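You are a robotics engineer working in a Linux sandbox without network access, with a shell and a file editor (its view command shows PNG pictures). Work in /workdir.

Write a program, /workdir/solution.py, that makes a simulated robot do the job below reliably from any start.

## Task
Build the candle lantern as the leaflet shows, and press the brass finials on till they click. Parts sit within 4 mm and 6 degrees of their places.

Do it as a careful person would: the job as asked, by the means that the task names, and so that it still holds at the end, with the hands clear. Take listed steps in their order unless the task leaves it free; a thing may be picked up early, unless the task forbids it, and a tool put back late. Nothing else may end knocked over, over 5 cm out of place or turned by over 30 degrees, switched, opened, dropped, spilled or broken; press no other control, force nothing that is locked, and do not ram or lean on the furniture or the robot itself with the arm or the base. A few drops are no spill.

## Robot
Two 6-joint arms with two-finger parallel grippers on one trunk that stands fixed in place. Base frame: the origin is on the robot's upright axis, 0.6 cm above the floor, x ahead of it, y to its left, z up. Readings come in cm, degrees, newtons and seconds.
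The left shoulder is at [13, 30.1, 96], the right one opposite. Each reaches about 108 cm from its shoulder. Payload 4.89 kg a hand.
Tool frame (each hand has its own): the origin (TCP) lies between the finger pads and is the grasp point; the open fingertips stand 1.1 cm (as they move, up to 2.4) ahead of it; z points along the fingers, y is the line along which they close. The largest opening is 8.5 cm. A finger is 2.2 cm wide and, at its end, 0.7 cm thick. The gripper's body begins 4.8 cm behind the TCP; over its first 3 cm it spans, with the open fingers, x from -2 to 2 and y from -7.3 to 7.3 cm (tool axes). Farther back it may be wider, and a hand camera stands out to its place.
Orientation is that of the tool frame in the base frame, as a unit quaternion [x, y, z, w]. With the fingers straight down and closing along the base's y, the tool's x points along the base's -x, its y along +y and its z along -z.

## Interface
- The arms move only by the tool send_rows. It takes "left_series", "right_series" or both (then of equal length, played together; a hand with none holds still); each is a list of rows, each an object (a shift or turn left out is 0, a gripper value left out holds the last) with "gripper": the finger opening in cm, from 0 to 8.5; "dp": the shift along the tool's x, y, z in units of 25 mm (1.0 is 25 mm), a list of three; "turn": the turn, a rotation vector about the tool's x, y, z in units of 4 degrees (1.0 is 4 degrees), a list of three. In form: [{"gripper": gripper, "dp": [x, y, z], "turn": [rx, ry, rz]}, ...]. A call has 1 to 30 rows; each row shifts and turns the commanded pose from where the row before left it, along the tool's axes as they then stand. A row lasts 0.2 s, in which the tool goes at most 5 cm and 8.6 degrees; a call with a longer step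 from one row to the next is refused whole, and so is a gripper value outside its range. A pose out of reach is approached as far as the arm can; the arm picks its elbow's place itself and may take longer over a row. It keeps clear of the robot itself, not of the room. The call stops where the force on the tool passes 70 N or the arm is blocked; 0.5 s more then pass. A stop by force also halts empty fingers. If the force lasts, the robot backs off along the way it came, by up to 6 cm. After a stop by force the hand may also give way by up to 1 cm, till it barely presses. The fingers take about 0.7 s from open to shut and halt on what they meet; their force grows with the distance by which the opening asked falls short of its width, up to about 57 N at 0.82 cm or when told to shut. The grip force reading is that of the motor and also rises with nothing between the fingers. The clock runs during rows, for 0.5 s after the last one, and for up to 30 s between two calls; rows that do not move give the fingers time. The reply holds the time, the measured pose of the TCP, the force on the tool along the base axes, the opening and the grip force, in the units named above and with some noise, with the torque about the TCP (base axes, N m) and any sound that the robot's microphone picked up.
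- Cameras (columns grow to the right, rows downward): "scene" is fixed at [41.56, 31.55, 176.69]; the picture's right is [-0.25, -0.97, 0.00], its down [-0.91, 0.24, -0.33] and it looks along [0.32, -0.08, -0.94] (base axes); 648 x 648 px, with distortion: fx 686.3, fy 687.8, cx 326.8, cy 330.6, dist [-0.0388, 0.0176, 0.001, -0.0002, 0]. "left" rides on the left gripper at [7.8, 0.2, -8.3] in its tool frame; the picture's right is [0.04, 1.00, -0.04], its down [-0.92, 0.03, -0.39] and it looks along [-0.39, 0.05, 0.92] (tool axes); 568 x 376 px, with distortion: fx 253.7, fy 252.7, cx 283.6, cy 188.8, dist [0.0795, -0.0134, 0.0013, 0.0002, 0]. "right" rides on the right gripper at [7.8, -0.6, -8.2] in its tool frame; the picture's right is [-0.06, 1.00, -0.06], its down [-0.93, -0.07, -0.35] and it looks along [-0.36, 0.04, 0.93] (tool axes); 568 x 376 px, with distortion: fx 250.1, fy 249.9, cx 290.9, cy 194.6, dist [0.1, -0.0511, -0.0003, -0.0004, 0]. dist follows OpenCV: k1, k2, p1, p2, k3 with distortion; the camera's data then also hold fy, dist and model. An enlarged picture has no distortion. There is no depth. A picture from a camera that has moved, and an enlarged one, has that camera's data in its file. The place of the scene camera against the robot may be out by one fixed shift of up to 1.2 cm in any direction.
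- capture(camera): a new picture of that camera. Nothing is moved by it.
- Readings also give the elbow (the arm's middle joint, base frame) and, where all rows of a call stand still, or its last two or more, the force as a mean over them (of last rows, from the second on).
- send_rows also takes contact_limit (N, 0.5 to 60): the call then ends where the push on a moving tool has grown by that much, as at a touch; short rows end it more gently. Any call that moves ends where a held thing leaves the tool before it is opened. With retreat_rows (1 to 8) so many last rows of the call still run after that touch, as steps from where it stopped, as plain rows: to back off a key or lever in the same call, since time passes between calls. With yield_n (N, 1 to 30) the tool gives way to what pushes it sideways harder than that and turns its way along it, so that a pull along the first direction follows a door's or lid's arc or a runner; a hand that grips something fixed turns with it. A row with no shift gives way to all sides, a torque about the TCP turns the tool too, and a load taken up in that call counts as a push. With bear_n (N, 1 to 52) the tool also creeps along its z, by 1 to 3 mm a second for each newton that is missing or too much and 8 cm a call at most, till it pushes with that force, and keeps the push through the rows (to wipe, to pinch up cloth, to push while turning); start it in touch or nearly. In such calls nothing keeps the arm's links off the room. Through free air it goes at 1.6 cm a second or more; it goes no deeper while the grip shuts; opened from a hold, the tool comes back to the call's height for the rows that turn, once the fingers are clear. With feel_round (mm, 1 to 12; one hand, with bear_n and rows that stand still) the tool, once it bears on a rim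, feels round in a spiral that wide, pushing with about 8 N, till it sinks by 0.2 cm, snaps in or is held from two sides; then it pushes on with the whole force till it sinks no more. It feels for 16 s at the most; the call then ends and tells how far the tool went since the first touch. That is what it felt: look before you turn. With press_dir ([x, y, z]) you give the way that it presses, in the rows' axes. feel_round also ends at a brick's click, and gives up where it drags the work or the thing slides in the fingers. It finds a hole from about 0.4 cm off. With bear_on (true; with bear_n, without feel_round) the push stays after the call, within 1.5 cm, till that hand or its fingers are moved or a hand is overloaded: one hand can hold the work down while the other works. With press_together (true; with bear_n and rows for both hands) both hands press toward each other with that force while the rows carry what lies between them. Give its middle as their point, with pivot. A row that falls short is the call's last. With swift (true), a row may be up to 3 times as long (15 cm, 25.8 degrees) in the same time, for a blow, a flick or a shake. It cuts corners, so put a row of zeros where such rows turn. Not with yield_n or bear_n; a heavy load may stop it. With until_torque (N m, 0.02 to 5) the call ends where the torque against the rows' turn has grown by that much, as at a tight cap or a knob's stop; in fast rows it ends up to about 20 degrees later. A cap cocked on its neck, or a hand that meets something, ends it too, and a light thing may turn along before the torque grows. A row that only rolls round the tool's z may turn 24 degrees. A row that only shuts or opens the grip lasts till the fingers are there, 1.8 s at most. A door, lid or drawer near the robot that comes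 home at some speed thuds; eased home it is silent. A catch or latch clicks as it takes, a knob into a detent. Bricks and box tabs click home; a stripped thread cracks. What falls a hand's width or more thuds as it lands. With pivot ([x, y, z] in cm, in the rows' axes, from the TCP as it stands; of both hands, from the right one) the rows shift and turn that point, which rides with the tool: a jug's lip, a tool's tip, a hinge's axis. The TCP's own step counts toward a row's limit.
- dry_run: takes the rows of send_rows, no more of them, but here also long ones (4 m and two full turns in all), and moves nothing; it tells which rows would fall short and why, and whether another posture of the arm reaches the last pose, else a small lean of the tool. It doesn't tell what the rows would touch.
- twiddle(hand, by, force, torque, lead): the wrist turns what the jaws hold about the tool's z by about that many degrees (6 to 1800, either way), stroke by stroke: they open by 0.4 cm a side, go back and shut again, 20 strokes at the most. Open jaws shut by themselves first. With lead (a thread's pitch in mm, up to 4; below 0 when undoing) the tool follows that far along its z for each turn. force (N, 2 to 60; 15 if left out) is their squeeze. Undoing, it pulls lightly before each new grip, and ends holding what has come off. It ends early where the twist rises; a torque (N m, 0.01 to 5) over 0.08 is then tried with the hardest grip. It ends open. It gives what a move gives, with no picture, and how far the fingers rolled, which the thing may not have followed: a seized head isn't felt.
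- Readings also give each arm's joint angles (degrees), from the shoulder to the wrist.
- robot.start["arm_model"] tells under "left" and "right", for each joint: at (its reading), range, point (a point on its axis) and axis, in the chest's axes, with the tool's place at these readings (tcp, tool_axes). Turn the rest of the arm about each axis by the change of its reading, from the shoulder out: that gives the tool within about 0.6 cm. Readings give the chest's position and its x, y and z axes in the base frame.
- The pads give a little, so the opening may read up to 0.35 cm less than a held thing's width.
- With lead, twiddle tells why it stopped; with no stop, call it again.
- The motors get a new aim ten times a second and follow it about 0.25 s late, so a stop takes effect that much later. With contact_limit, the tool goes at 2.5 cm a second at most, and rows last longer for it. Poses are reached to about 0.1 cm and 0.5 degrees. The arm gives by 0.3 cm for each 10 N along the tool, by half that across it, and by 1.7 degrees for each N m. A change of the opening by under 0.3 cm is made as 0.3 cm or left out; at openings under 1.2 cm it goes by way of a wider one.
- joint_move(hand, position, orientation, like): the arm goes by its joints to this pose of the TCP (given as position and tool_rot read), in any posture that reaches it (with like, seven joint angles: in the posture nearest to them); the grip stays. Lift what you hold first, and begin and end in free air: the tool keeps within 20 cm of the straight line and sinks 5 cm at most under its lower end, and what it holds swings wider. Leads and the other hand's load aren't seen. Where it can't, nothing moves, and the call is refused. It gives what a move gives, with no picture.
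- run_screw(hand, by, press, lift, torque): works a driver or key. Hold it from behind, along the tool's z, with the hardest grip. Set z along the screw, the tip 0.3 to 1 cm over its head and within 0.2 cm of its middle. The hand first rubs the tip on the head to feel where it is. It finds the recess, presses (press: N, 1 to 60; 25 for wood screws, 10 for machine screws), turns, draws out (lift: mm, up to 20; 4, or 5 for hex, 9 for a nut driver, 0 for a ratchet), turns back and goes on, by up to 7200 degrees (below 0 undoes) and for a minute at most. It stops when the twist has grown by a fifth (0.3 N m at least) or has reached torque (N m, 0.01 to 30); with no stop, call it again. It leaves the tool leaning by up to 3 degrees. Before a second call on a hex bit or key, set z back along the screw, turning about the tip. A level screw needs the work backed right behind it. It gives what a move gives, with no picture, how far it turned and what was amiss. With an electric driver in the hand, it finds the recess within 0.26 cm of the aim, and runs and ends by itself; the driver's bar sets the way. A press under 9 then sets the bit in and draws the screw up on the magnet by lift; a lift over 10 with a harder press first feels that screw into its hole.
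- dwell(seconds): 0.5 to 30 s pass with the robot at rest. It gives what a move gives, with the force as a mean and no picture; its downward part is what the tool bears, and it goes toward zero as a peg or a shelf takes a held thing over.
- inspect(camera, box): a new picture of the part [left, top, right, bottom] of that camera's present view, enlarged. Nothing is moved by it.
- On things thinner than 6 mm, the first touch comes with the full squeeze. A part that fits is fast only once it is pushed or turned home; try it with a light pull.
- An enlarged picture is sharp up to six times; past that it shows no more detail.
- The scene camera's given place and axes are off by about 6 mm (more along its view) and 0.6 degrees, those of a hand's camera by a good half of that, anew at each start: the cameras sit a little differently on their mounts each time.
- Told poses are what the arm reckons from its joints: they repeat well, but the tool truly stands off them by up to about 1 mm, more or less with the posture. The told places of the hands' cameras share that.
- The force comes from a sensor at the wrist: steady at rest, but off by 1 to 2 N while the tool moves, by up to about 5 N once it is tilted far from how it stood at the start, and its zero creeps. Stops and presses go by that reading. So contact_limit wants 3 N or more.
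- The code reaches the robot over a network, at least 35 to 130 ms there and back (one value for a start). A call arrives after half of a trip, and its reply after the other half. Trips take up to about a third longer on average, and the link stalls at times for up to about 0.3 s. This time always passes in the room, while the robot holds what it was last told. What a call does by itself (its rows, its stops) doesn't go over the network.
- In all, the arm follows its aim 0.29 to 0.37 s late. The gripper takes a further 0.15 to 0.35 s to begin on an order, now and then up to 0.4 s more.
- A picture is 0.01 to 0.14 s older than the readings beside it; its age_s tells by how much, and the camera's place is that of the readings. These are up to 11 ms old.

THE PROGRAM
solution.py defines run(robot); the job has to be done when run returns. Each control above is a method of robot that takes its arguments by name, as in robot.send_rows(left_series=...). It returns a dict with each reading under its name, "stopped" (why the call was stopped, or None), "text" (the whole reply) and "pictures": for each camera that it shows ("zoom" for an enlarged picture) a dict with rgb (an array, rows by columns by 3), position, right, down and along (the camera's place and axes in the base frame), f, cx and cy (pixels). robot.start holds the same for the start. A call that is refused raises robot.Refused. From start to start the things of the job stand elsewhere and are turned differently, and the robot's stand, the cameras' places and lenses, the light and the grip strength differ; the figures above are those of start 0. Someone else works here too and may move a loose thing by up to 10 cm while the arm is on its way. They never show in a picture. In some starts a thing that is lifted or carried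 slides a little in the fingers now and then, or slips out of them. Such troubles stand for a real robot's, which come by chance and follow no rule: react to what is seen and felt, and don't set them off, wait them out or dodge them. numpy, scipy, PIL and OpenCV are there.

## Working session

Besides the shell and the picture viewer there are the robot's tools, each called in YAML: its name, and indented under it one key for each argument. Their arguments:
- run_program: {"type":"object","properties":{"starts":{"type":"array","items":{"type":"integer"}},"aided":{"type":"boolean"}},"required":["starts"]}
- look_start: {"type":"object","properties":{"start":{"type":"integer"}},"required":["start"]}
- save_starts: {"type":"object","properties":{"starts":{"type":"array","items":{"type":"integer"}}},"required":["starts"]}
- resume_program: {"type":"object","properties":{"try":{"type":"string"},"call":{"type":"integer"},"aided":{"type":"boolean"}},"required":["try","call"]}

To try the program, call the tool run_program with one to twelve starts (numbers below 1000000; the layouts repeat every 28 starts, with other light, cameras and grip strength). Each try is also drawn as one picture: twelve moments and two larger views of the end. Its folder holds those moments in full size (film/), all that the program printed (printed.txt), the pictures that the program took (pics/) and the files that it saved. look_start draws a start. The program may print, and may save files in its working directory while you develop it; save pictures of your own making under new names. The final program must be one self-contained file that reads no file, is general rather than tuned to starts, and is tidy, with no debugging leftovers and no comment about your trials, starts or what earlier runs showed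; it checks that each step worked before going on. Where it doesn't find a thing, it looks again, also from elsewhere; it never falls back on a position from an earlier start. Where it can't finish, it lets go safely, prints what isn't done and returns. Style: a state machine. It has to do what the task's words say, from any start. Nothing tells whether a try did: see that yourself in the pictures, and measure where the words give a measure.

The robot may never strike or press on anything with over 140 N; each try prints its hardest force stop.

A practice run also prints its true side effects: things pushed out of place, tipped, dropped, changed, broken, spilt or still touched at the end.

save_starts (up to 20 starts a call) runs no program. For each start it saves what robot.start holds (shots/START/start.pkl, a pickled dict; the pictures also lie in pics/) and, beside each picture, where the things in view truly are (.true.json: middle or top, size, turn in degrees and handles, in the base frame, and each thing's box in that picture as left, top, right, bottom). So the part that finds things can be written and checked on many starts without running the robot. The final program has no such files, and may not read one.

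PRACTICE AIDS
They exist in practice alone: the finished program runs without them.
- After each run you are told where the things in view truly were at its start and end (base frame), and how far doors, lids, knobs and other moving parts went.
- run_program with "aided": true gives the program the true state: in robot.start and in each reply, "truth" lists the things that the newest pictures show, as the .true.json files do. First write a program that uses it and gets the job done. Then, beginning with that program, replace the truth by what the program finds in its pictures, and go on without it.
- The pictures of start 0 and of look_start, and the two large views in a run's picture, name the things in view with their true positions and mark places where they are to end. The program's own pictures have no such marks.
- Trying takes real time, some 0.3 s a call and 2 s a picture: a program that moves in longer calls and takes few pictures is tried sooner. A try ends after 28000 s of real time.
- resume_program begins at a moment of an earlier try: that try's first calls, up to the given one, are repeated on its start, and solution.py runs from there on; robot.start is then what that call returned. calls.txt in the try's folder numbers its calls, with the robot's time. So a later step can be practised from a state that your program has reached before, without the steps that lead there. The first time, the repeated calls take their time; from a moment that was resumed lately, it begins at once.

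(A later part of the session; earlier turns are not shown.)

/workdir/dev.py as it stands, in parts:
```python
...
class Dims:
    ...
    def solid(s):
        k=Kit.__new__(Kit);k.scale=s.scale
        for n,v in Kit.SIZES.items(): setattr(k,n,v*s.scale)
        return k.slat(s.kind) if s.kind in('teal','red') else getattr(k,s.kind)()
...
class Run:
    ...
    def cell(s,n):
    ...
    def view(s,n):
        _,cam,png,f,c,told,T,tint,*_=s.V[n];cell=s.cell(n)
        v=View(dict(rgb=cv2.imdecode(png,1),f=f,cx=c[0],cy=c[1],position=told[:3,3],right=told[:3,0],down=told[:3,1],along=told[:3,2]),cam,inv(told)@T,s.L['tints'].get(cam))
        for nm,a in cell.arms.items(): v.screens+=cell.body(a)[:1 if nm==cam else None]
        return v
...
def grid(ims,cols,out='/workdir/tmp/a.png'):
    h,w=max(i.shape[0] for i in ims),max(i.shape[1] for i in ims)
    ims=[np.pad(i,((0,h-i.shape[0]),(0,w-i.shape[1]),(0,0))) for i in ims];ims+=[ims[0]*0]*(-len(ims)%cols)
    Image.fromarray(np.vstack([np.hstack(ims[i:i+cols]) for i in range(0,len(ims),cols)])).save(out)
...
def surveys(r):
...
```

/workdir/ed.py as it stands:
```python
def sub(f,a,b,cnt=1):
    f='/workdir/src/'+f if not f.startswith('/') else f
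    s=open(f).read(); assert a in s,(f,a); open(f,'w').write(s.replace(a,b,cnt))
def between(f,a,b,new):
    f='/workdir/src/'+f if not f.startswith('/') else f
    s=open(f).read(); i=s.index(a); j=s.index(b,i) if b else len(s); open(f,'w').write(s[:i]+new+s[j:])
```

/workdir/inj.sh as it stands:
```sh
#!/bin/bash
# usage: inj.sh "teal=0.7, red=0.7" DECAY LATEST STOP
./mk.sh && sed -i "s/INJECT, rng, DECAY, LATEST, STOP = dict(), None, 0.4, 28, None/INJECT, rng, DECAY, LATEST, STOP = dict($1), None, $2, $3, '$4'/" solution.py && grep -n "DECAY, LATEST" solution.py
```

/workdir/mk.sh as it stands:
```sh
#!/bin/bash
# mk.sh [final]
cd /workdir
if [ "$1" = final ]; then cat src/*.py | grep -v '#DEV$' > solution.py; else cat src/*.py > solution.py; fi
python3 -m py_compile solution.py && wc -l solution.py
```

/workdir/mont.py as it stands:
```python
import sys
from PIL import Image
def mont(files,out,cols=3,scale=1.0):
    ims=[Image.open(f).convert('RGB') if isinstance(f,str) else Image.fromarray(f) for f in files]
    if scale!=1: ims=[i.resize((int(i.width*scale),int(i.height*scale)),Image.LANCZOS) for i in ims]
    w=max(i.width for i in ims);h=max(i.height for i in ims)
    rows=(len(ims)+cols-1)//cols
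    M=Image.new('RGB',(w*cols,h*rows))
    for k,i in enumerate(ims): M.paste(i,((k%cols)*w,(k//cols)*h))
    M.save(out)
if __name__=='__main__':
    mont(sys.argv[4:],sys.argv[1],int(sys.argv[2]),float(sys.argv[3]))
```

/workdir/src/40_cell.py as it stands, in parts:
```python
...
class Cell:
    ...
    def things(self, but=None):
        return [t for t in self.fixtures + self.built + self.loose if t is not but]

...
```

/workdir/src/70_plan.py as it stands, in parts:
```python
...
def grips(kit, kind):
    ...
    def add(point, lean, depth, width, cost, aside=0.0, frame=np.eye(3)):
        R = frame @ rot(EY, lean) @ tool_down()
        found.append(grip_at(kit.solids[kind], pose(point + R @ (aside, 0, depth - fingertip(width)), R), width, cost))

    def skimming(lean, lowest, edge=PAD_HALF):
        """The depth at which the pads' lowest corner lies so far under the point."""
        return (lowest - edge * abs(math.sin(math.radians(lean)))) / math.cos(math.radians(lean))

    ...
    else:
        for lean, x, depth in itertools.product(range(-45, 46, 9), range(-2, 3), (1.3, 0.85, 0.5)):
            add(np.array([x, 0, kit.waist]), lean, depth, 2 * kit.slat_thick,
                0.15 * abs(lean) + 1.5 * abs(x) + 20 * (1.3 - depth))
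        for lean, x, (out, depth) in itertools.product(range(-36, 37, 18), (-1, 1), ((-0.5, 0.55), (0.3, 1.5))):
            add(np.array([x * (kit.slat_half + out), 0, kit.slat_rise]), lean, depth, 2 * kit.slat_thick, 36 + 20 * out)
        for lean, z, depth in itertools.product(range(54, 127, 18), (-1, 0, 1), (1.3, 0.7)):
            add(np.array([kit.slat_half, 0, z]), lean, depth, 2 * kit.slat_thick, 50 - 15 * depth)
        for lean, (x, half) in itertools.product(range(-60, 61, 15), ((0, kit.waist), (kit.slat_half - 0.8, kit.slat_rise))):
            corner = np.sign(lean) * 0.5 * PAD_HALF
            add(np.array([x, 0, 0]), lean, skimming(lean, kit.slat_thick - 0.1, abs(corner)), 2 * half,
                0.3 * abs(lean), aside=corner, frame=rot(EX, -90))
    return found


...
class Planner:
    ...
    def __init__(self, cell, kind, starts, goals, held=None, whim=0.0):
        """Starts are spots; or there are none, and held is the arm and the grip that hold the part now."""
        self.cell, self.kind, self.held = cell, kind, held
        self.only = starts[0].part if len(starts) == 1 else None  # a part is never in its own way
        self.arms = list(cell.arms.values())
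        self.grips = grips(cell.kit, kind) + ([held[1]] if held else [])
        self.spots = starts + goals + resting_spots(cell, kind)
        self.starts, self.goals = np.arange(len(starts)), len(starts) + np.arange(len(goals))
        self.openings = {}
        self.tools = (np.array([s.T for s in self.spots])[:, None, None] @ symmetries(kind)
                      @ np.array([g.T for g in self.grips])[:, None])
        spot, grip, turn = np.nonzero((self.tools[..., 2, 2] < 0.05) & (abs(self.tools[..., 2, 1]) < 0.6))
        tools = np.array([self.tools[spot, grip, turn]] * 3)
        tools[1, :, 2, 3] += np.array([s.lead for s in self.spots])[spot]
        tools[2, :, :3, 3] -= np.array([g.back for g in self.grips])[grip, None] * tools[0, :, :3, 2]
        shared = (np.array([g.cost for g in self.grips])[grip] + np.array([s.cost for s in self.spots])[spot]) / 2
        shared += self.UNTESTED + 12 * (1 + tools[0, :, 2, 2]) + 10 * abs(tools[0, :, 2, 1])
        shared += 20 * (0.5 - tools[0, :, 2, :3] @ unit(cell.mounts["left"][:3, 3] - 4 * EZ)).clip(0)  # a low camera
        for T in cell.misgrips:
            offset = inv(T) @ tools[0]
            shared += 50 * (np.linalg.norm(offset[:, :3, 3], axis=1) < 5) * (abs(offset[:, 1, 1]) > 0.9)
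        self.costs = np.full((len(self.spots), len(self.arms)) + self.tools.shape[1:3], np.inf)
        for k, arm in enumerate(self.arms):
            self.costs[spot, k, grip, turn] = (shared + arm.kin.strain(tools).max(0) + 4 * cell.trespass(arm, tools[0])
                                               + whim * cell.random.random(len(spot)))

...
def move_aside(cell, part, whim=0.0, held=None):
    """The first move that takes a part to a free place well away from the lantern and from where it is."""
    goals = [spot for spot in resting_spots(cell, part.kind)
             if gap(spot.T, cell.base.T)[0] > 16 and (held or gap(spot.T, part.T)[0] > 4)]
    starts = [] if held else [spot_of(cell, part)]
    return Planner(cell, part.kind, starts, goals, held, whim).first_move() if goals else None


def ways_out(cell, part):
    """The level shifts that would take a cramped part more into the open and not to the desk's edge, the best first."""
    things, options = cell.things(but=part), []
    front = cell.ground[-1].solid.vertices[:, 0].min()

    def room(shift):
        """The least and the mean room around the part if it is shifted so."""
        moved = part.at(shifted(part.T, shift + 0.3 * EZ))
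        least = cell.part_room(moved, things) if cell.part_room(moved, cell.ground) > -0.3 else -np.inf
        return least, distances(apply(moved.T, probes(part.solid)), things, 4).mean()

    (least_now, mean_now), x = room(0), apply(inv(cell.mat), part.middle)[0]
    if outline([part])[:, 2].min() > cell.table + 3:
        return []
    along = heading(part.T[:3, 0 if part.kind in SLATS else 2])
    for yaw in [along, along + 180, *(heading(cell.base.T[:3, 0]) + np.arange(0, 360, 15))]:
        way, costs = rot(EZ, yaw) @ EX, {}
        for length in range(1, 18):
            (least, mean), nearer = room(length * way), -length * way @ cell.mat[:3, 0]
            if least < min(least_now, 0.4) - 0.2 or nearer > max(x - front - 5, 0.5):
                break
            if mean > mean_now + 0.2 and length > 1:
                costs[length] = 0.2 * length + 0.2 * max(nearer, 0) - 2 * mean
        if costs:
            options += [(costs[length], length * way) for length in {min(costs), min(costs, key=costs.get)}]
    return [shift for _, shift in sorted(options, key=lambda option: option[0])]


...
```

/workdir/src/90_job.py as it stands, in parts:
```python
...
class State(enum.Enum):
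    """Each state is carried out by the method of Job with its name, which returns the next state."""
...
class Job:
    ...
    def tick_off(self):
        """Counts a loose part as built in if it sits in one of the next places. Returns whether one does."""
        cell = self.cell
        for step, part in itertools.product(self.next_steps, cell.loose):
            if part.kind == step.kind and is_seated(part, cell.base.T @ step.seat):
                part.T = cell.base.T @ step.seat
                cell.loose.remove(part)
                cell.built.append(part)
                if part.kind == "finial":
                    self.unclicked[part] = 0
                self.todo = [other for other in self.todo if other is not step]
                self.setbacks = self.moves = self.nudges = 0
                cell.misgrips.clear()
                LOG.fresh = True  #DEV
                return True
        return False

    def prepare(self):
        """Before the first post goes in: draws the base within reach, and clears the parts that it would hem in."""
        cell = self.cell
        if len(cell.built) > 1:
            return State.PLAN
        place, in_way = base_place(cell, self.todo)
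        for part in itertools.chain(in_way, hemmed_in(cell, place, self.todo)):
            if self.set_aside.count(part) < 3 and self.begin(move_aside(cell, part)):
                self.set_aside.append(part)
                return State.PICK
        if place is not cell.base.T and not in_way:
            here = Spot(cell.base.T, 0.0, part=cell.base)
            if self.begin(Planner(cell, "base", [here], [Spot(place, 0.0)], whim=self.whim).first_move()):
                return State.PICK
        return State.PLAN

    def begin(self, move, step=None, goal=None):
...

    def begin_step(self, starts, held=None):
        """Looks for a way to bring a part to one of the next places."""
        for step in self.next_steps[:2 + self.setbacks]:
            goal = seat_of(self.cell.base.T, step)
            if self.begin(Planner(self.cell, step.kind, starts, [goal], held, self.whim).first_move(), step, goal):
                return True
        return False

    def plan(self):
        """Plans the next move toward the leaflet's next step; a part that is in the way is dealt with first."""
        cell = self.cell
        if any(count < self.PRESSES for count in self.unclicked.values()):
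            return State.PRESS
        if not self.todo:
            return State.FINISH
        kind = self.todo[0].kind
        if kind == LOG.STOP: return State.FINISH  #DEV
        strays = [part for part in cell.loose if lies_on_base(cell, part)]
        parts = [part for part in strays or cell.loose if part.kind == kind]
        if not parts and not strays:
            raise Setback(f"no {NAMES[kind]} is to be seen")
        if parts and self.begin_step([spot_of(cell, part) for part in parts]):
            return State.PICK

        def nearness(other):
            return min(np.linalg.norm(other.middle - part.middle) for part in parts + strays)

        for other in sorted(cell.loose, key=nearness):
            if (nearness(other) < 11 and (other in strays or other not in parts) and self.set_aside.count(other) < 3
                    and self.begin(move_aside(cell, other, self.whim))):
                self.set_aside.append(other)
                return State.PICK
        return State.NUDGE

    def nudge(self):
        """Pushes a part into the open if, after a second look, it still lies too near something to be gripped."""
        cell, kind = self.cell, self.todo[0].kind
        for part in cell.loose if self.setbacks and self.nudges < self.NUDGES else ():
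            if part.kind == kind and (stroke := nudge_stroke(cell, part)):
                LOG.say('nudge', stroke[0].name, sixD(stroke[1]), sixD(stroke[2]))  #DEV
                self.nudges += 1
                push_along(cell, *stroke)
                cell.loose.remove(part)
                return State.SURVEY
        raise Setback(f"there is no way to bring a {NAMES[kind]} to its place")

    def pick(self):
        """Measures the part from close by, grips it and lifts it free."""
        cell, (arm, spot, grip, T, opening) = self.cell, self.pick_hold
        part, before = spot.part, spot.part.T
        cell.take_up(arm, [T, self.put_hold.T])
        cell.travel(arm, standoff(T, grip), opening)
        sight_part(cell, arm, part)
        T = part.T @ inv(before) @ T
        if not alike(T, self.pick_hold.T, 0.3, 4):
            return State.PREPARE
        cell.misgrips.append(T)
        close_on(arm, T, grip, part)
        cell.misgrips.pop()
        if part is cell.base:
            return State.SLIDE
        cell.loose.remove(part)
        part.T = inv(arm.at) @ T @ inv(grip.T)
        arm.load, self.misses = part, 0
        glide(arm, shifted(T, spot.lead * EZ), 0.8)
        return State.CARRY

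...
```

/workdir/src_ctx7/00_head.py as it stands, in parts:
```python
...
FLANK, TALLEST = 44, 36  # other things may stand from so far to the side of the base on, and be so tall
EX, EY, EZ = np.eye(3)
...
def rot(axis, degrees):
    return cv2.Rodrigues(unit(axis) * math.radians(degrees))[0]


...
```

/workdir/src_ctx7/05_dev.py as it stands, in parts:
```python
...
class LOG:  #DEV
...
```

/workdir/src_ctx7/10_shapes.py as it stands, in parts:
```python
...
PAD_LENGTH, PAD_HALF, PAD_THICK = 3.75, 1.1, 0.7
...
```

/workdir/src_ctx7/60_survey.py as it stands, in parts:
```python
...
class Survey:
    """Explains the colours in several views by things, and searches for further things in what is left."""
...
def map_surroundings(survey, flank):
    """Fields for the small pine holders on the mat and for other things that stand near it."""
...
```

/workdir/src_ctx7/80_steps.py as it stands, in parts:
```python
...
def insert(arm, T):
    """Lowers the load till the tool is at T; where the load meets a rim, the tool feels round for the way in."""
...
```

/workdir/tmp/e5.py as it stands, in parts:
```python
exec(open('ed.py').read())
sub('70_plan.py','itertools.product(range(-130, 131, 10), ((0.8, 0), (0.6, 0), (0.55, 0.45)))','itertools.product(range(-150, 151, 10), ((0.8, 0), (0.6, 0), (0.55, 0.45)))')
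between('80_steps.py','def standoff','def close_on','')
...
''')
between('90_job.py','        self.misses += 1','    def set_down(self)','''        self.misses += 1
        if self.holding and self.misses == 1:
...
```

```bash
cd /workdir && cat > tmp/x.py <<'E'
from dev import *
r=Run('030_start58')
print([(k,r.V[k][1]) for k in sorted(r.V) if 392<=k<=412 or 448<k<456])
ims=[]
for n in [k for k in sorted(r.V) if 399<=k<=409 or 449<k<455][:6]:
    im=r.view(n).rgb; ims.append(cv2.resize(im,None,fx=300/im.shape[0],fy=300/im.shape[0]))
grid(ims,3)
E
./py tmp/x.py; awk '$1>=405 && $1<=413' runs/030_start58/log.txt | cut -c1-200
```

```text
[(392, 'scene'), (394, 'left'), (396, 'left'), (398, 'left'), (401, 'right'), (403, 'right'), (405, 'right'), (408, 'right'), (450, 'left'), (452, 'left'), (454, 'left')]
405 1150 closer teal 3 0.97 [2.2, -31.7, 1.37, 60.46, 72.46, 56.9]
405 1150 PREPARE cpu 567
405 1150 PLAN cpu 567
405 1150 move right teal None [46.35, 1.8] [30.0, 1.8] [-19.0, 45.0, 90.0, 132.0, 44.0, 86.0] [20.0, 46.0, 74.0, 131.0, 62.0, -67.0] [5.71, 1.83, 0.0, -52.38, -90.73, 90.73]
405 1150 PICK cpu 571
406 1160    > right 30  [79.61, -35.77, 90.13] w 6.27 F [0.3, 1.2, 0.6]  
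407 1163    > right 8  [79.42, -35.7, 82.14] w 6.27 F [0.6, 1.5, 0.4]  
408 1163   refit teal 0.25 [0.99, 182.0] [-0.12, 0.02, -0.03, 0.31, 0.08, -0.12]
408 1163   colour 0.95 0.92
409 1164    > right 2  [79.45, -35.87, 82.04] w 6.27 F [-0.2, 1.6, 0.8]  
410 1166    > right 4 {'contact_limit': 6.0} [79.71, -35.11, 81.27] w 6.27 F [-0.1, 1.0, 0.4]  
411 1167    > right 1  [79.72, -35.11, 81.27] w 3.6 F [0.0, 1.1, 0.8]  
412 1168    > right 1  [79.71, -35.11, 81.27] w 6.27 F [0.0, 1.1, 0.8]  
413 1169    > right 2  [79.48, -35.89, 82.15] w 6.27 F [0.2, 1.7, 0.1]  
413 1169 SETBACK the fingers did not close on the teal slat
413 1169 RECOVER cpu 571
```

View /workdir/tmp/a.png

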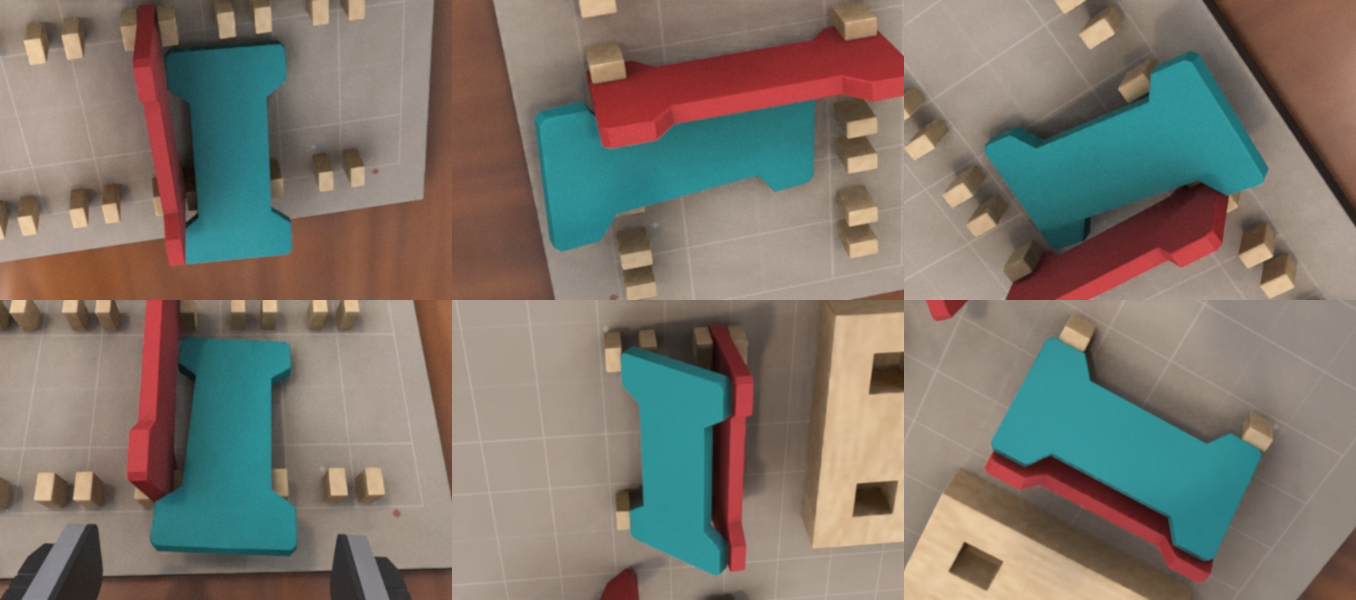

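```bash
cd /workdir && cat > tmp/e.py <<'E'
exec(open('ed.py').read())
sub('70_plan.py', '''        for lean, (x, half) in itertools.product(range(-60, 61, 15), ((0, kit.waist), (kit.slat_half - 0.8, kit.slat_rise))):
            corner = np.sign(lean) * 0.5 * PAD_HALF
            add(np.array([x, 0, 0]), lean, skimming(lean, kit.slat_thick - 0.1, abs(corner)), 2 * half,
                0.3 * abs(lean), aside=corner, frame=rot(EX, -90))
''', '''        across = (0, kit.waist), (kit.slat_half - 0.8, kit.slat_rise)
        for lean, (x, half) in itertools.product(range(-60, 61, 15), across):
            aside = PAD_HALF * np.clip(lean / 35, -1, 1)
            add(np.array([x, 0.1 - kit.slat_thick, 0]), lean, skimming(lean, 0, PAD_HALF - abs(aside)), 2 * half,
                0.3 * abs(lean), aside, rot(EX, -90))
''')
sub('70_plan.py', '''        for T in cell.misgrips:
            offset = inv(T) @ tools[0]
            shared += 50 * (np.linalg.norm(offset[:, :3, 3], axis=1) < 5) * (abs(offset[:, 1, 1]) > 0.9)
''', '''        failures = sum((np.linalg.norm(offset[:, :3, 3], axis=1) < 5) & (abs(offset[:, 1, 1]) > 0.9)
                       for offset in (inv(T) @ tools[0] for T in cell.misgrips))
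        shared += np.where(failures > 1, np.inf, 50 * failures)
''')
sub('70_plan.py', '''

def ways_out(cell, part):''', '''

def blockers(cell, part):
    """The loose parts that have to go before this one can be picked, the nearest first."""
    ahead, found = copy.copy(cell), []
    away = {other: np.linalg.norm(other.middle - part.middle) for other in cell.loose if other is not part}
    near = sorted((other for other in away if away[other] < other.solid.radius + 9), key=away.get)
    ahead.loose = [other for other in cell.loose if other not in near]
    for other in near[::-1] if move_aside(ahead, part) else ():
        ahead.loose.append(other)
        if not move_aside(ahead, part):
            found.insert(0, ahead.loose.pop())
    return found


def ways_out(cell, part):''')
between('90_job.py', '''
        def nearness(other):''', '''        return State.NUDGE''', '''        stuck = list(strays or parts)
        for part in stuck:
            if (strays or part not in parts) and self.begin_aside(part):
                return State.PICK
            stuck += [other for other in blockers(cell, part) if other not in stuck]
''')
sub('90_job.py', '''            if self.set_aside.count(part) < 3 and self.begin(move_aside(cell, part)):
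                self.set_aside.append(part)
                return State.PICK
''', '''            if self.begin_aside(part):
                return State.PICK
''')
sub('90_job.py', '''    def begin_step(self, starts, held=None):''', '''    def begin_aside(self, part):
        """Looks for a way to put a part aside, unless that has been done with it several times."""
        if self.set_aside.count(part) > 2 or not self.begin(move_aside(self.cell, part, self.whim)):
            return False
        self.set_aside.append(part)
        return True

    def begin_step(self, starts, held=None):''')
sub('90_job.py', '''        cell.misgrips.pop()
''', '''        cell.misgrips.clear()
''')
sub('90_job.py', '''                cell.misgrips.clear()
                LOG''', '''                LOG''')
sub('90_job.py', '''        cell, kind = self.cell, self.todo[0].kind
        for part in cell.loose if''', '''        cell, kind = self.cell, self.todo[0].kind
        cell.misgrips.clear()
        for part in cell.loose if''')
E
python3 tmp/e.py && ./mk.sh && sed -n '/    def plan/,/    def pick/p' src/90_job.py; cat tmp/plan.py tmp/plan.sh; grep -n "def lies_on_base" -A8 src/*.py
```

```text
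2676 solution.py
    def plan(self):
        """Plans the next move toward the leaflet's next step; a part that is in the way is dealt with first."""
        cell = self.cell
        if any(count < self.PRESSES for count in self.unclicked.values()):
            return State.PRESS
        if not self.todo:
            return State.FINISH
        kind = self.todo[0].kind
        if kind == LOG.STOP: return State.FINISH  #DEV
        strays = [part for part in cell.loose if lies_on_base(cell, part)]
        parts = [part for part in strays or cell.loose if part.kind == kind]
        if not parts and not strays:
            raise Setback(f"no {NAMES[kind]} is to be seen")
        if parts and self.begin_step([spot_of(cell, part) for part in parts]):
            return State.PICK
        stuck = list(strays or parts)
        for part in stuck:
            if (strays or part not in parts) and self.begin_aside(part):
                return State.PICK
            stuck += [other for other in blockers(cell, part) if other not in stuck]
        return State.NUDGE

    def nudge(self):
        """Pushes a part into the open if, after a second look, it still lies too near something to be gripped."""
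        cell, kind = self.cell, self.todo[0].kind
        cell.misgrips.clear()
        for part in cell.loose if self.setbacks and self.nudges < self.NUDGES else ():
            if part.kind == kind and (stroke := nudge_stroke(cell, part)):
                LOG.say('nudge', stroke[0].name, sixD(stroke[1]), sixD(stroke[2]))  #DEV
                self.nudges += 1
                push_along(cell, *stroke)
                cell.loose.remove(part)
                return State.SURVEY
        raise Setback(f"there is no way to bring a {NAMES[kind]} to its place")

    def pick(self):
from dev import *
def lean(T): return round(angle_between(T[:3,2],-EZ))
def do(mv):
    a,b=mv;p=a.spot.part;p.T=b.spot.T
    return f'{a.arm.name[0].upper()}{lean(a.T)}>{lean(b.T)}'
def run_cell(name):
    r=Run(int(name[1:]) if name[0]=='r' else name);b,c,views=next(surveys(r));c=r.cell(min(k for k in r.V if k>b))
    c.fields=map_surroundings(Survey(c,views,c.things()),FLANK)
    H=c.fields[1].filled.sum(2)*0.8
    Image.fromarray(cv2.resize(cv2.applyColorMap((H*7).clip(0,255).astype(np.uint8),cv2.COLORMAP_VIRIDIS)[::-1,::-1,::-1],None,fx=2,fy=2,interpolation=cv2.INTER_NEAREST)).save(f'tmp/H_{name}.png')
    return c,SLATS
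def sim(s,verbose=False):
    cell,tiers=found_cell(int(s)) if s.isdigit() else run_cell(s);out=[];t0=time.time();worst=0;steps=leaflet_steps(cell.kit,tiers);aside=[];tr=[]
    for k in range(6):
        T,way=base_place(cell,steps)
        p=next(itertools.chain(way,hemmed_in(cell,T,steps)),None)
        if p is not None:
            mv=move_aside(cell,p);out.append('ASIDE-'+p.kind+(do(mv) if mv else 'FAIL'))
            if not mv: break
        elif T is not cell.base.T:
            out.append('BASE%.1f/%.0f'%gap(T,cell.base.T));mv=Planner(cell,'base',[Spot(cell.base.T,0.0,part=cell.base)],[Spot(T,0.0)]).first_move();out[-1]+=do(mv) if mv else 'FAIL';cell.base.T=T
        else: break
    for step in steps:
        txt=''
        for k in range(6):
            t1=time.time()
            goal=seat_of(cell.base.T,step);parts=[p for p in cell.loose if p.kind==step.kind]
            P=Planner(cell,step.kind,[spot_of(cell,p) for p in parts],[goal]);mv=P.first_move()
            if mv is None:
                d=lambda o:min(np.linalg.norm(o.middle-p.middle) for p in parts)
                for o in sorted([o for o in cell.loose if o not in parts+aside and d(o)<11],key=d):
                    mv=move_aside(cell,o)
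                    if mv: aside.append(o);txt+='(aside-'+o.kind+')';break
            worst=max(worst,time.time()-t1)
            if mv is None:
                txt+='FAIL(%s%s)'%('' if np.isfinite(P.costs[P.goals]).any() else 'goal','' if np.isfinite(P.costs[P.starts]).any() else 'start')
                p=parts[0]
                if verbose:
                    for o in cell.loose: print('   ',o.kind,apply(inv(cell.mat),o.middle).round(1),round(angle_between(o.T[:3,2],EZ)),o in aside)
                    print([apply(inv(cell.mat),q).round() for q in bare_places(cell,step.kind)])
                break
            a,b=mv;tr.append((round(float(max(cell.trespass(a.arm,a.T),cell.trespass(a.arm,b.T)))),a.arm.name[0]+step.kind[0]));p=a.spot.part;txt+=do(mv)+('' if b.spot is goal else '@%d '%apply(inv(cell.mat),p.middle)[0])
            o=cell.other(a.arm)
            if not [T for T in cell.watch_poses(o) if all(clearance(*cell.balls(a.arm,W),cell.bulk(o,T),4)>=4 for W in (a.T,b.T))]: txt+='NOPARK'
            if verbose: print(step.kind,txt,round(P.total),len(P.tested),round(time.time()-t1,1),round(a.opening-a.grip.width,1),round(b.opening-a.grip.width,1),a.arm.kin.joints(a.T).round(),a.arm.kin.joints(b.T).round())
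            if b.spot is goal: break
        cell.loose.remove(p);p.T=cell.base.T@step.seat;cell.built.append(p)
        if verbose or txt.count('>')!=1 or 'A' in txt: out.append(step.kind[0]+':'+txt)
    print(s,round(time.time()-t0),round(worst),' '.join(out),'|',*['%d%s'%t for t in sorted(tr)[::-1][:7]],flush=True)
import dev;dev.TRES=float(os.environ.get('TRES',4))
a=sys.argv[1:]
for s in [x for x in a if x!='v']: sim(s,'v' in a)
(timeout 570 ./py tmp/plan.py 0 1 2 3 4 5 6 7 8 > tmp/o1.txt & timeout 570 ./py tmp/plan.py 37 10 11 12 13 14 15 16 17 > tmp/o2.txt; wait); cat tmp/o1.txt tmp/o2.txt
src/60_survey.py:268:def lies_on_base(cell, part):
src/60_survey.py-269-    return abs(apply(inv(cell.base.T) @ part.T, part.solid.vertices)[:, :2]).max(1).min() < cell.kit.base_half - 0.5
src/60_survey.py-270-
src/60_survey.py-271-
src/60_survey.py-272-class Field:
src/60_survey.py-273-    """Distances to whatever the views show of some evidence, in a grid over the mat.
src/60_survey.py-274-
src/60_survey.py-275-    A cell counts as filled if it stands on filled cells, shows the evidence, and no view sees through it.
src/60_survey.py-276-    Beyond the flank, it needs no evidence.
```

```bash
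cd /workdir && python3 - <<'E'
s=open('tmp/plan.py').read()
a=s.index("                d=lambda o:");b=s.index("            worst=max")
s=s[:a]+'''                stuck=list(parts)
                for o in stuck:
                    mv=o not in parts and move_aside(cell,o) or None
                    if mv: aside.append(o);txt+='(aside-'+o.kind+')';break
                    stuck+=[x for x in blockers(cell,o) if x not in stuck]
'''+s[b:]
open('tmp/plan.py','w').write(s)
E
bash tmp/plan.sh | cut -d'|' -f1
```

```text
0 18 2 f:L12>10@-11 L20>70 
1 60 7 ASIDE-finialL17>0 t:L33>60@-13 L72>18 t:R31>60@-13 L72>18 t:(aside-red)L30>30@1 L31>60@-13 L72>18 t:(aside-red)L18>15@1 (aside-red)L14>15@-11 R36>60@-13 L72>18 r:L30>60@-13 L54>36 r:L30>60@-13 L54>36 r:L30>60@-13 L54>36 r:L37>60@-13 L54>36 
2 24 3 f:L57>30@-12 R20>20 f:L12>10@-12 L20>70 
3 17 2 c:L40>50@-14 R10>10 
4 17 2 t:L27>27@-7 L0>0 
5 30 4 f:L43>40@-11 R20>70 
6 28 8 r:L36>36@-14 L0>0 f:L1>0@-11 L60>30 
7 15 3  
8 23 4  
37 25 5 BASE4.2/8L0>0 r:L36>36@-16 L0>0 
10 22 2 ASIDE-finialL7>10 BASE4.2/8L0>0 
11 20 3 f:L30>0@-10 L20>70 
12 21 3 f:L21>20@-10 R60>30 f:FAIL(start) 
13 30 4 f:L10>10@-12 R60>30 f:L12>10@-12 L20>70 
14 19 3  
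15 22 2 c:L31>60@-14 L0>0 
16 23 4 BASE4.2/24L8>8 r:R27>27@-15 L9>9 f:R41>40@-11 L20>70 
17 18 3 f:L1>0@-11 L20>70 
```

```bash
cd /workdir && ./inj.sh "teal=0.8, red=0.7" 0.85 10 top
```

```text
2676 solution.py
116:    INJECT, rng, DECAY, LATEST, STOP = dict(teal=0.8, red=0.7), None, 0.85, 10, 'top'  #DEV
```

run_program:
  starts: [85,114,65,126]

```text
start 85: the program ran to its end; ended at 2466 s after 1000 calls; force stops 0; side effects: lantern slat5 on the floor; picture: runs/031_start85/film.png
truly, at the start (base frame, cm): grooved post middle [90.7, 47.1, 83.5], turned -91.0 degrees; grooved post middle [90.5, 41.3, 83.5], turned -90.0 degrees; grooved post middle [84.4, 47.3, 83.5], turned -91.0 degrees; grooved post middle [84.3, 41.4, 83.5], turned -91.0 degrees; teal slat middle [90.0, -10.7, 78.8], turned -91.0 degrees; teal slat middle [83.5, -10.6, 78.8], turned -91.0 degrees; teal slat middle [73.5, -10.4, 78.0], turned -91.0 degrees; teal slat middle [77.1, 44.5, 79.9], turned -91.0 degrees; red slat middle [86.7, -10.7, 78.8], turned -91.0 degrees; red slat middle [80.2, -10.6, 78.8], turned -91.0 degrees; red slat middle [76.9, -10.5, 79.0], turned -91.0 degrees; red slat middle [73.9, 44.5, 79.9], turned -91.0 degrees; pillar candle middle [66.8, 34.5, 80.6], turned -123.0 degrees; lantern top middle [74.0, 3.4, 81.3], turned -91.0 degrees; brass finial middle [80.5, 38.1, 77.8], turned 78.0 degrees; brass finial middle [75.2, 27.8, 77.8], turned -152.0 degrees
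truly, at the end (base frame, cm): grooved post middle [81.2, 13.2, 83.7], turned -91.0 degrees; grooved post middle [81.4, 23.3, 83.7], turned -91.0 degrees; grooved post middle [91.3, 13.0, 83.7], turned 179.0 degrees; grooved post middle [91.4, 23.1, 83.7], turned -91.0 degrees; teal slat middle [86.3, 13.2, 81.4], turned 179.0 degrees; teal slat middle [86.5, 23.1, 81.4], turned -1.0 degrees; teal slat middle [81.2, 18.2, 81.4], turned 89.0 degrees; teal slat middle [91.4, 18.1, 81.4], turned 89.0 degrees; red slat middle [86.3, 23.2, 85.8], turned -1.0 degrees; red slat middle [58.9, -4.3, 0.0], turned -16.0 degrees; red slat middle [91.4, 18.0, 85.8], turned -91.0 degrees; red slat middle [86.2, 13.1, 85.8], turned 179.0 degrees; pillar candle middle [86.4, 18.1, 82.9], turned -127.0 degrees; lantern top middle [74.1, 3.4, 81.3], turned -91.0 degrees; brass finial middle [80.5, 38.1, 77.9], turned 78.0 degrees; brass finial middle [75.2, 27.8, 77.8], turned -152.0 degrees
tiers [ 0.034 -0.072]
149 pick: the teal slat is not where it was
189 carry: INJECTED drop
283 carry: INJECTED drop
371 carry: INJECTED drop
407 carry: the part slipped out of the fingers
490 carry: INJECTED drop
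576 carry: INJECTED drop
644 carry: INJECTED drop
711 carry: the part slipped out of the fingers
770 carry: INJECTED drop
814 plan: no red slat is to be seen
835 plan: no red slat is to be seen
856 plan: no red slat is to be seen
883 plan: no red slat is to be seen
904 plan: no red slat is to be seen
923 plan: no red slat is to be seen
952 plan: no red slat is to be seen
979 plan: no red slat is to be seen
1000 plan: no red slat is to be seen
Not done: 1 x red slat not put in, 1 x top not put in, 4 x finial not put in.
t 2465 n 1000 cpu 790

start 114: the program ran to its end; ended at 1077 s after 472 calls; force stops 0; side effects: none; picture: runs/031_start114/film.png
truly, at the start (base frame, cm): grooved post middle [96.6, 29.6, 83.5], turned 77.0 degrees; grooved post middle [95.3, 23.8, 83.5], turned 77.0 degrees; grooved post middle [90.3, 31.0, 83.5], turned 77.0 degrees; grooved post middle [88.9, 25.2, 83.5], turned 77.0 degrees; teal slat middle [72.7, -26.2, 79.0], turned -103.0 degrees; teal slat middle [80.0, 30.3, 79.0], turned 77.0 degrees; teal slat middle [82.6, -28.5, 79.0], turned 77.0 degrees; teal slat middle [76.0, -27.0, 79.0], turned -103.0 degrees; red slat middle [83.3, 29.5, 79.0], turned 77.0 degrees; red slat middle [67.6, -27.0, 79.0], turned -99.0 degrees; red slat middle [85.9, -29.2, 79.0], turned -103.0 degrees; red slat middle [79.3, -27.7, 79.0], turned 77.0 degrees; pillar candle middle [85.1, 16.2, 80.6], turned -91.0 degrees; lantern top middle [69.5, -10.9, 81.3], turned 150.0 degrees; brass finial middle [85.8, 36.3, 77.7], turned 97.0 degrees; brass finial middle [73.2, 3.4, 77.7], turned -178.0 degrees
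truly, at the end (base frame, cm): grooved post middle [81.9, 7.5, 83.7], turned 78.0 degrees; grooved post middle [92.1, 5.3, 83.7], turned 77.0 degrees; grooved post middle [79.7, -2.6, 83.7], turned -12.0 degrees; grooved post middle [89.9, -4.9, 83.7], turned 78.0 degrees; teal slat middle [80.8, 2.5, 81.4], turned 78.0 degrees; teal slat middle [84.8, -3.7, 81.4], turned -12.0 degrees; teal slat middle [86.9, 6.4, 81.4], turned 167.0 degrees; teal slat middle [91.0, 0.3, 81.4], turned 78.0 degrees; red slat middle [84.7, -3.8, 85.9], turned -12.0 degrees; red slat middle [91.0, 0.2, 85.9], turned 77.0 degrees; red slat middle [80.8, 2.4, 85.9], turned 78.0 degrees; red slat middle [87.0, 6.4, 85.9], turned 168.0 degrees; pillar candle middle [85.9, 1.3, 83.0], turned -101.0 degrees; lantern top middle [69.5, -10.9, 81.3], turned 150.0 degrees; brass finial middle [86.0, 36.3, 77.8], turned 9.0 degrees; brass finial middle [73.2, 3.2, 77.8], turned -89.0 degrees
tiers [ 0.038 -0.086]
132 carry: INJECTED drop
184 carry: INJECTED drop
241 carry: INJECTED drop
311 carry: INJECTED drop
379 carry: INJECTED drop
Not done: 1 x top not put in, 4 x finial not put in.
t 1077 n 472 cpu 213

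start 65: the program ran to its end; ended at 848 s after 406 calls; force stops 0; side effects: none; picture: runs/031_start65/film.png
truly, at the start (base frame, cm): grooved post middle [96.5, 38.5, 84.8], turned 80.0 degrees; grooved post middle [95.4, 32.6, 84.8], turned 80.0 degrees; grooved post middle [90.1, 39.6, 84.8], turned 80.0 degrees; grooved post middle [89.0, 33.7, 84.8], turned 80.0 degrees; teal slat middle [88.2, -20.8, 80.2], turned 80.0 degrees; teal slat middle [78.2, -19.0, 80.2], turned -100.0 degrees; teal slat middle [74.8, -18.3, 80.2], turned 80.0 degrees; teal slat middle [83.2, 37.9, 80.2], turned -100.0 degrees; red slat middle [83.4, -20.2, 80.2], turned 81.0 degrees; red slat middle [81.5, -19.6, 80.2], turned -100.0 degrees; red slat middle [69.9, -17.3, 80.2], turned 75.0 degrees; red slat middle [79.8, 38.5, 80.2], turned 80.0 degrees; pillar candle middle [72.7, 23.3, 81.9], turned 123.0 degrees; lantern top middle [73.1, -4.6, 82.6], turned 177.0 degrees; brass finial middle [97.3, 26.6, 79.0], turned 116.0 degrees; brass finial middle [78.7, 23.2, 79.0], turned 32.0 degrees
truly, at the end (base frame, cm): grooved post middle [78.3, 15.9, 85.0], turned 86.0 degrees; grooved post middle [88.6, 15.2, 85.0], turned 86.0 degrees; grooved post middle [77.5, 5.6, 85.0], turned -4.0 degrees; grooved post middle [87.9, 4.8, 85.0], turned 87.0 degrees; teal slat middle [77.9, 10.8, 82.6], turned -94.0 degrees; teal slat middle [83.4, 15.6, 82.6], turned -4.0 degrees; teal slat middle [82.7, 5.2, 82.6], turned 176.0 degrees; teal slat middle [88.3, 10.0, 82.6], turned 86.0 degrees; red slat middle [77.9, 10.8, 87.2], turned 86.0 degrees; red slat middle [83.5, 15.6, 87.2], turned -4.0 degrees; red slat middle [88.2, 10.0, 87.2],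 turned 86.0 degrees; red slat middle [82.7, 5.1, 87.2], turned -4.0 degrees; pillar candle middle [83.1, 10.4, 84.2], turned 109.0 degrees; lantern top middle [73.1, -4.6, 82.6], turned 177.0 degrees; brass finial middle [97.5, 26.8, 79.0], turned 55.0 degrees; brass finial middle [78.8, 23.0, 79.0], turned -27.0 degrees
tiers [ 0.033 -0.075]
164 carry: INJECTED drop
231 carry: INJECTED drop
312 carry: INJECTED drop
360 carry: INJECTED drop
Not done: 1 x top not put in, 4 x finial not put in.
t 848 n 406 cpu 169

start 126: the program ran to its end; ended at 620 s after 268 calls; force stops 0; side effects: none; picture: runs/031_start126/film.png
truly, at the start (base frame, cm): grooved post middle [81.3, 55.3, 84.6], turned 97.0 degrees; grooved post middle [82.0, 49.6, 84.6], turned -84.0 degrees; grooved post middle [75.1, 54.5, 84.6], turned -170.0 degrees; grooved post middle [75.8, 48.8, 84.6], turned -86.0 degrees; teal slat middle [64.0, 49.5, 80.3], turned -83.0 degrees; teal slat middle [71.4, 50.1, 80.3], turned -69.0 degrees; teal slat middle [74.6, -2.9, 80.3], turned 97.0 degrees; teal slat middle [87.4, -1.3, 80.3], turned 97.0 degrees; red slat middle [84.2, -1.7, 80.3], turned -83.0 degrees; red slat middle [79.7, -1.7, 80.3], turned 97.0 degrees; red slat middle [77.8, -2.5, 80.3], turned 97.0 degrees; red slat middle [90.6, -0.9, 80.3], turned -83.0 degrees; pillar candle middle [84.9, 61.6, 81.8], turned -71.0 degrees; lantern top middle [69.4, 8.8, 82.5], turned 39.0 degrees; brass finial middle [68.4, 42.7, 79.1], turned 16.0 degrees; brass finial middle [69.6, 33.7, 79.1], turned -131.0 degrees
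truly, at the end (base frame, cm): grooved post middle [81.3, 55.3, 84.6], turned 97.0 degrees; grooved post middle [85.4, 32.0, 84.8], turned -83.0 degrees; grooved post middle [76.7, 21.0, 84.8], turned 97.0 degrees; grooved post middle [86.6, 22.1, 84.8], turned -83.0 degrees; teal slat middle [64.0, 49.5, 80.3], turned -83.0 degrees; teal slat middle [71.4, 50.1, 80.3], turned -69.0 degrees; teal slat middle [74.6, -2.9, 80.3], turned 97.0 degrees; teal slat middle [87.4, -1.3, 80.3], turned 97.0 degrees; red slat middle [84.2, -1.7, 80.3], turned -83.0 degrees; red slat middle [79.7, -1.7, 80.3], turned 97.0 degrees; red slat middle [77.8, -2.5, 80.3], turned 97.0 degrees; red slat middle [90.6, -0.9, 80.3], turned -83.0 degrees; pillar candle middle [84.9, 61.6, 81.8], turned -71.0 degrees; lantern top middle [69.4, 8.8, 82.5], turned 39.0 degrees; brass finial middle [68.3, 42.8, 79.1], turned 105.0 degrees; brass finial middle [69.7, 33.6, 79.1], turned -43.0 degrees
tiers [ 0.031 -0.075]
96 nudge: there is no way to bring a post to its place
116 nudge: there is no way to bring a post to its place
135 nudge: there is no way to bring a post to its place
156 nudge: there is no way to bring a post to its place
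175 nudge: there is no way to bring a post to its place
194 nudge: there is no way to bring a post to its place
215 nudge: there is no way to bring a post to its place
241 nudge: there is no way to bring a post to its place
267 nudge: there is no way to bring a post to its place
Not done: 1 x post not put in, 1 x candle not put in, 4 x teal slat not put in, 4 x red slat not put in, 1 x top not put in, 4 x finial not put in.
t 620 n 268 cpu 205
```

```bash
cd /workdir && grep "move\|stock" runs/031_start126/log.txt | cut -c1-400 | head; cat > tmp/x.py <<'E'
from dev import *
r=Run('031_start126')
b,c,views=next(surveys(r));c=r.cell(min(k for k in r.V if k>b))
c.fields=map_surroundings(Survey(c,views,c.things()),FLANK)
H=c.fields[1].filled.sum(2)*0.8
h=cv2.resize(cv2.applyColorMap((H*7).clip(0,255).astype(np.uint8),cv2.COLORMAP_VIRIDIS)[::-1,::-1,::-1],None,fx=3,fy=3,interpolation=cv2.INTER_NEAREST)
grid([r.L['start']['pictures']['scene']['rgb'][100:520],views[0].rgb,views[1].rgb,h],2)
E
./py tmp/x.py
```

```text
38 54 stock 0 [('top', [-13.7, -16.1, 4.5], (0.86, 1155, 0.87, False)), ('candle', [8.2, 34.4, 3.7], (0.93, 488, 0.49, False)), ('post', [3.8, 22.8, 6.6], (0.89, 891, 0.45, False)), ('post', [-2.4, 22.8, 6.6], (0.87, 869, 0.3, False)), ('post', [-2.4, 28.5, 6.6], (0.89, 862, 0.38, False)), ('rack', [0.7, 25.7, 1.1], (0.83, 534, 0.55, False)), ('teal', [3.0, -28.4, 2.2], (0.87, 1173, 0.82, False)),
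51 105 move left post post [0.06, 1.8] [0.0, 1.8] [-16.0, 43.0, 69.0, 112.0, 90.0, -10.0] [-3.0, 48.0, 60.0, 108.0, 90.0, 5.0] [0.0, 0.0, 8.04, 0.0, 180.0, 0.0]
66 132 move left post post [0.03, 1.1] [0.0, 1.8] [-17.0, 35.0, 83.0, 118.0, 90.0, -13.0] [5.0, 52.0, 51.0, 104.0, 90.0, 12.0] [0.0, 0.0, 8.04, 0.0, 180.0, 0.0]
81 156 move left post post [9.94, 1.8] [10.0, 1.8] [-18.0, 35.0, 84.0, 120.0, 100.0, 81.0] [7.0, 36.0, 85.0, 130.0, 92.0, 14.0] [-0.19, 0.0, 8.02, 0.0, 170.0, 0.0]
116 217 stock 15 [] []
135 264 stock 15 [] []
156 322 stock 15 [] []
175 370 stock 15 [] []
194 421 stock 15 [] []
215 472 stock 15 [] []
```

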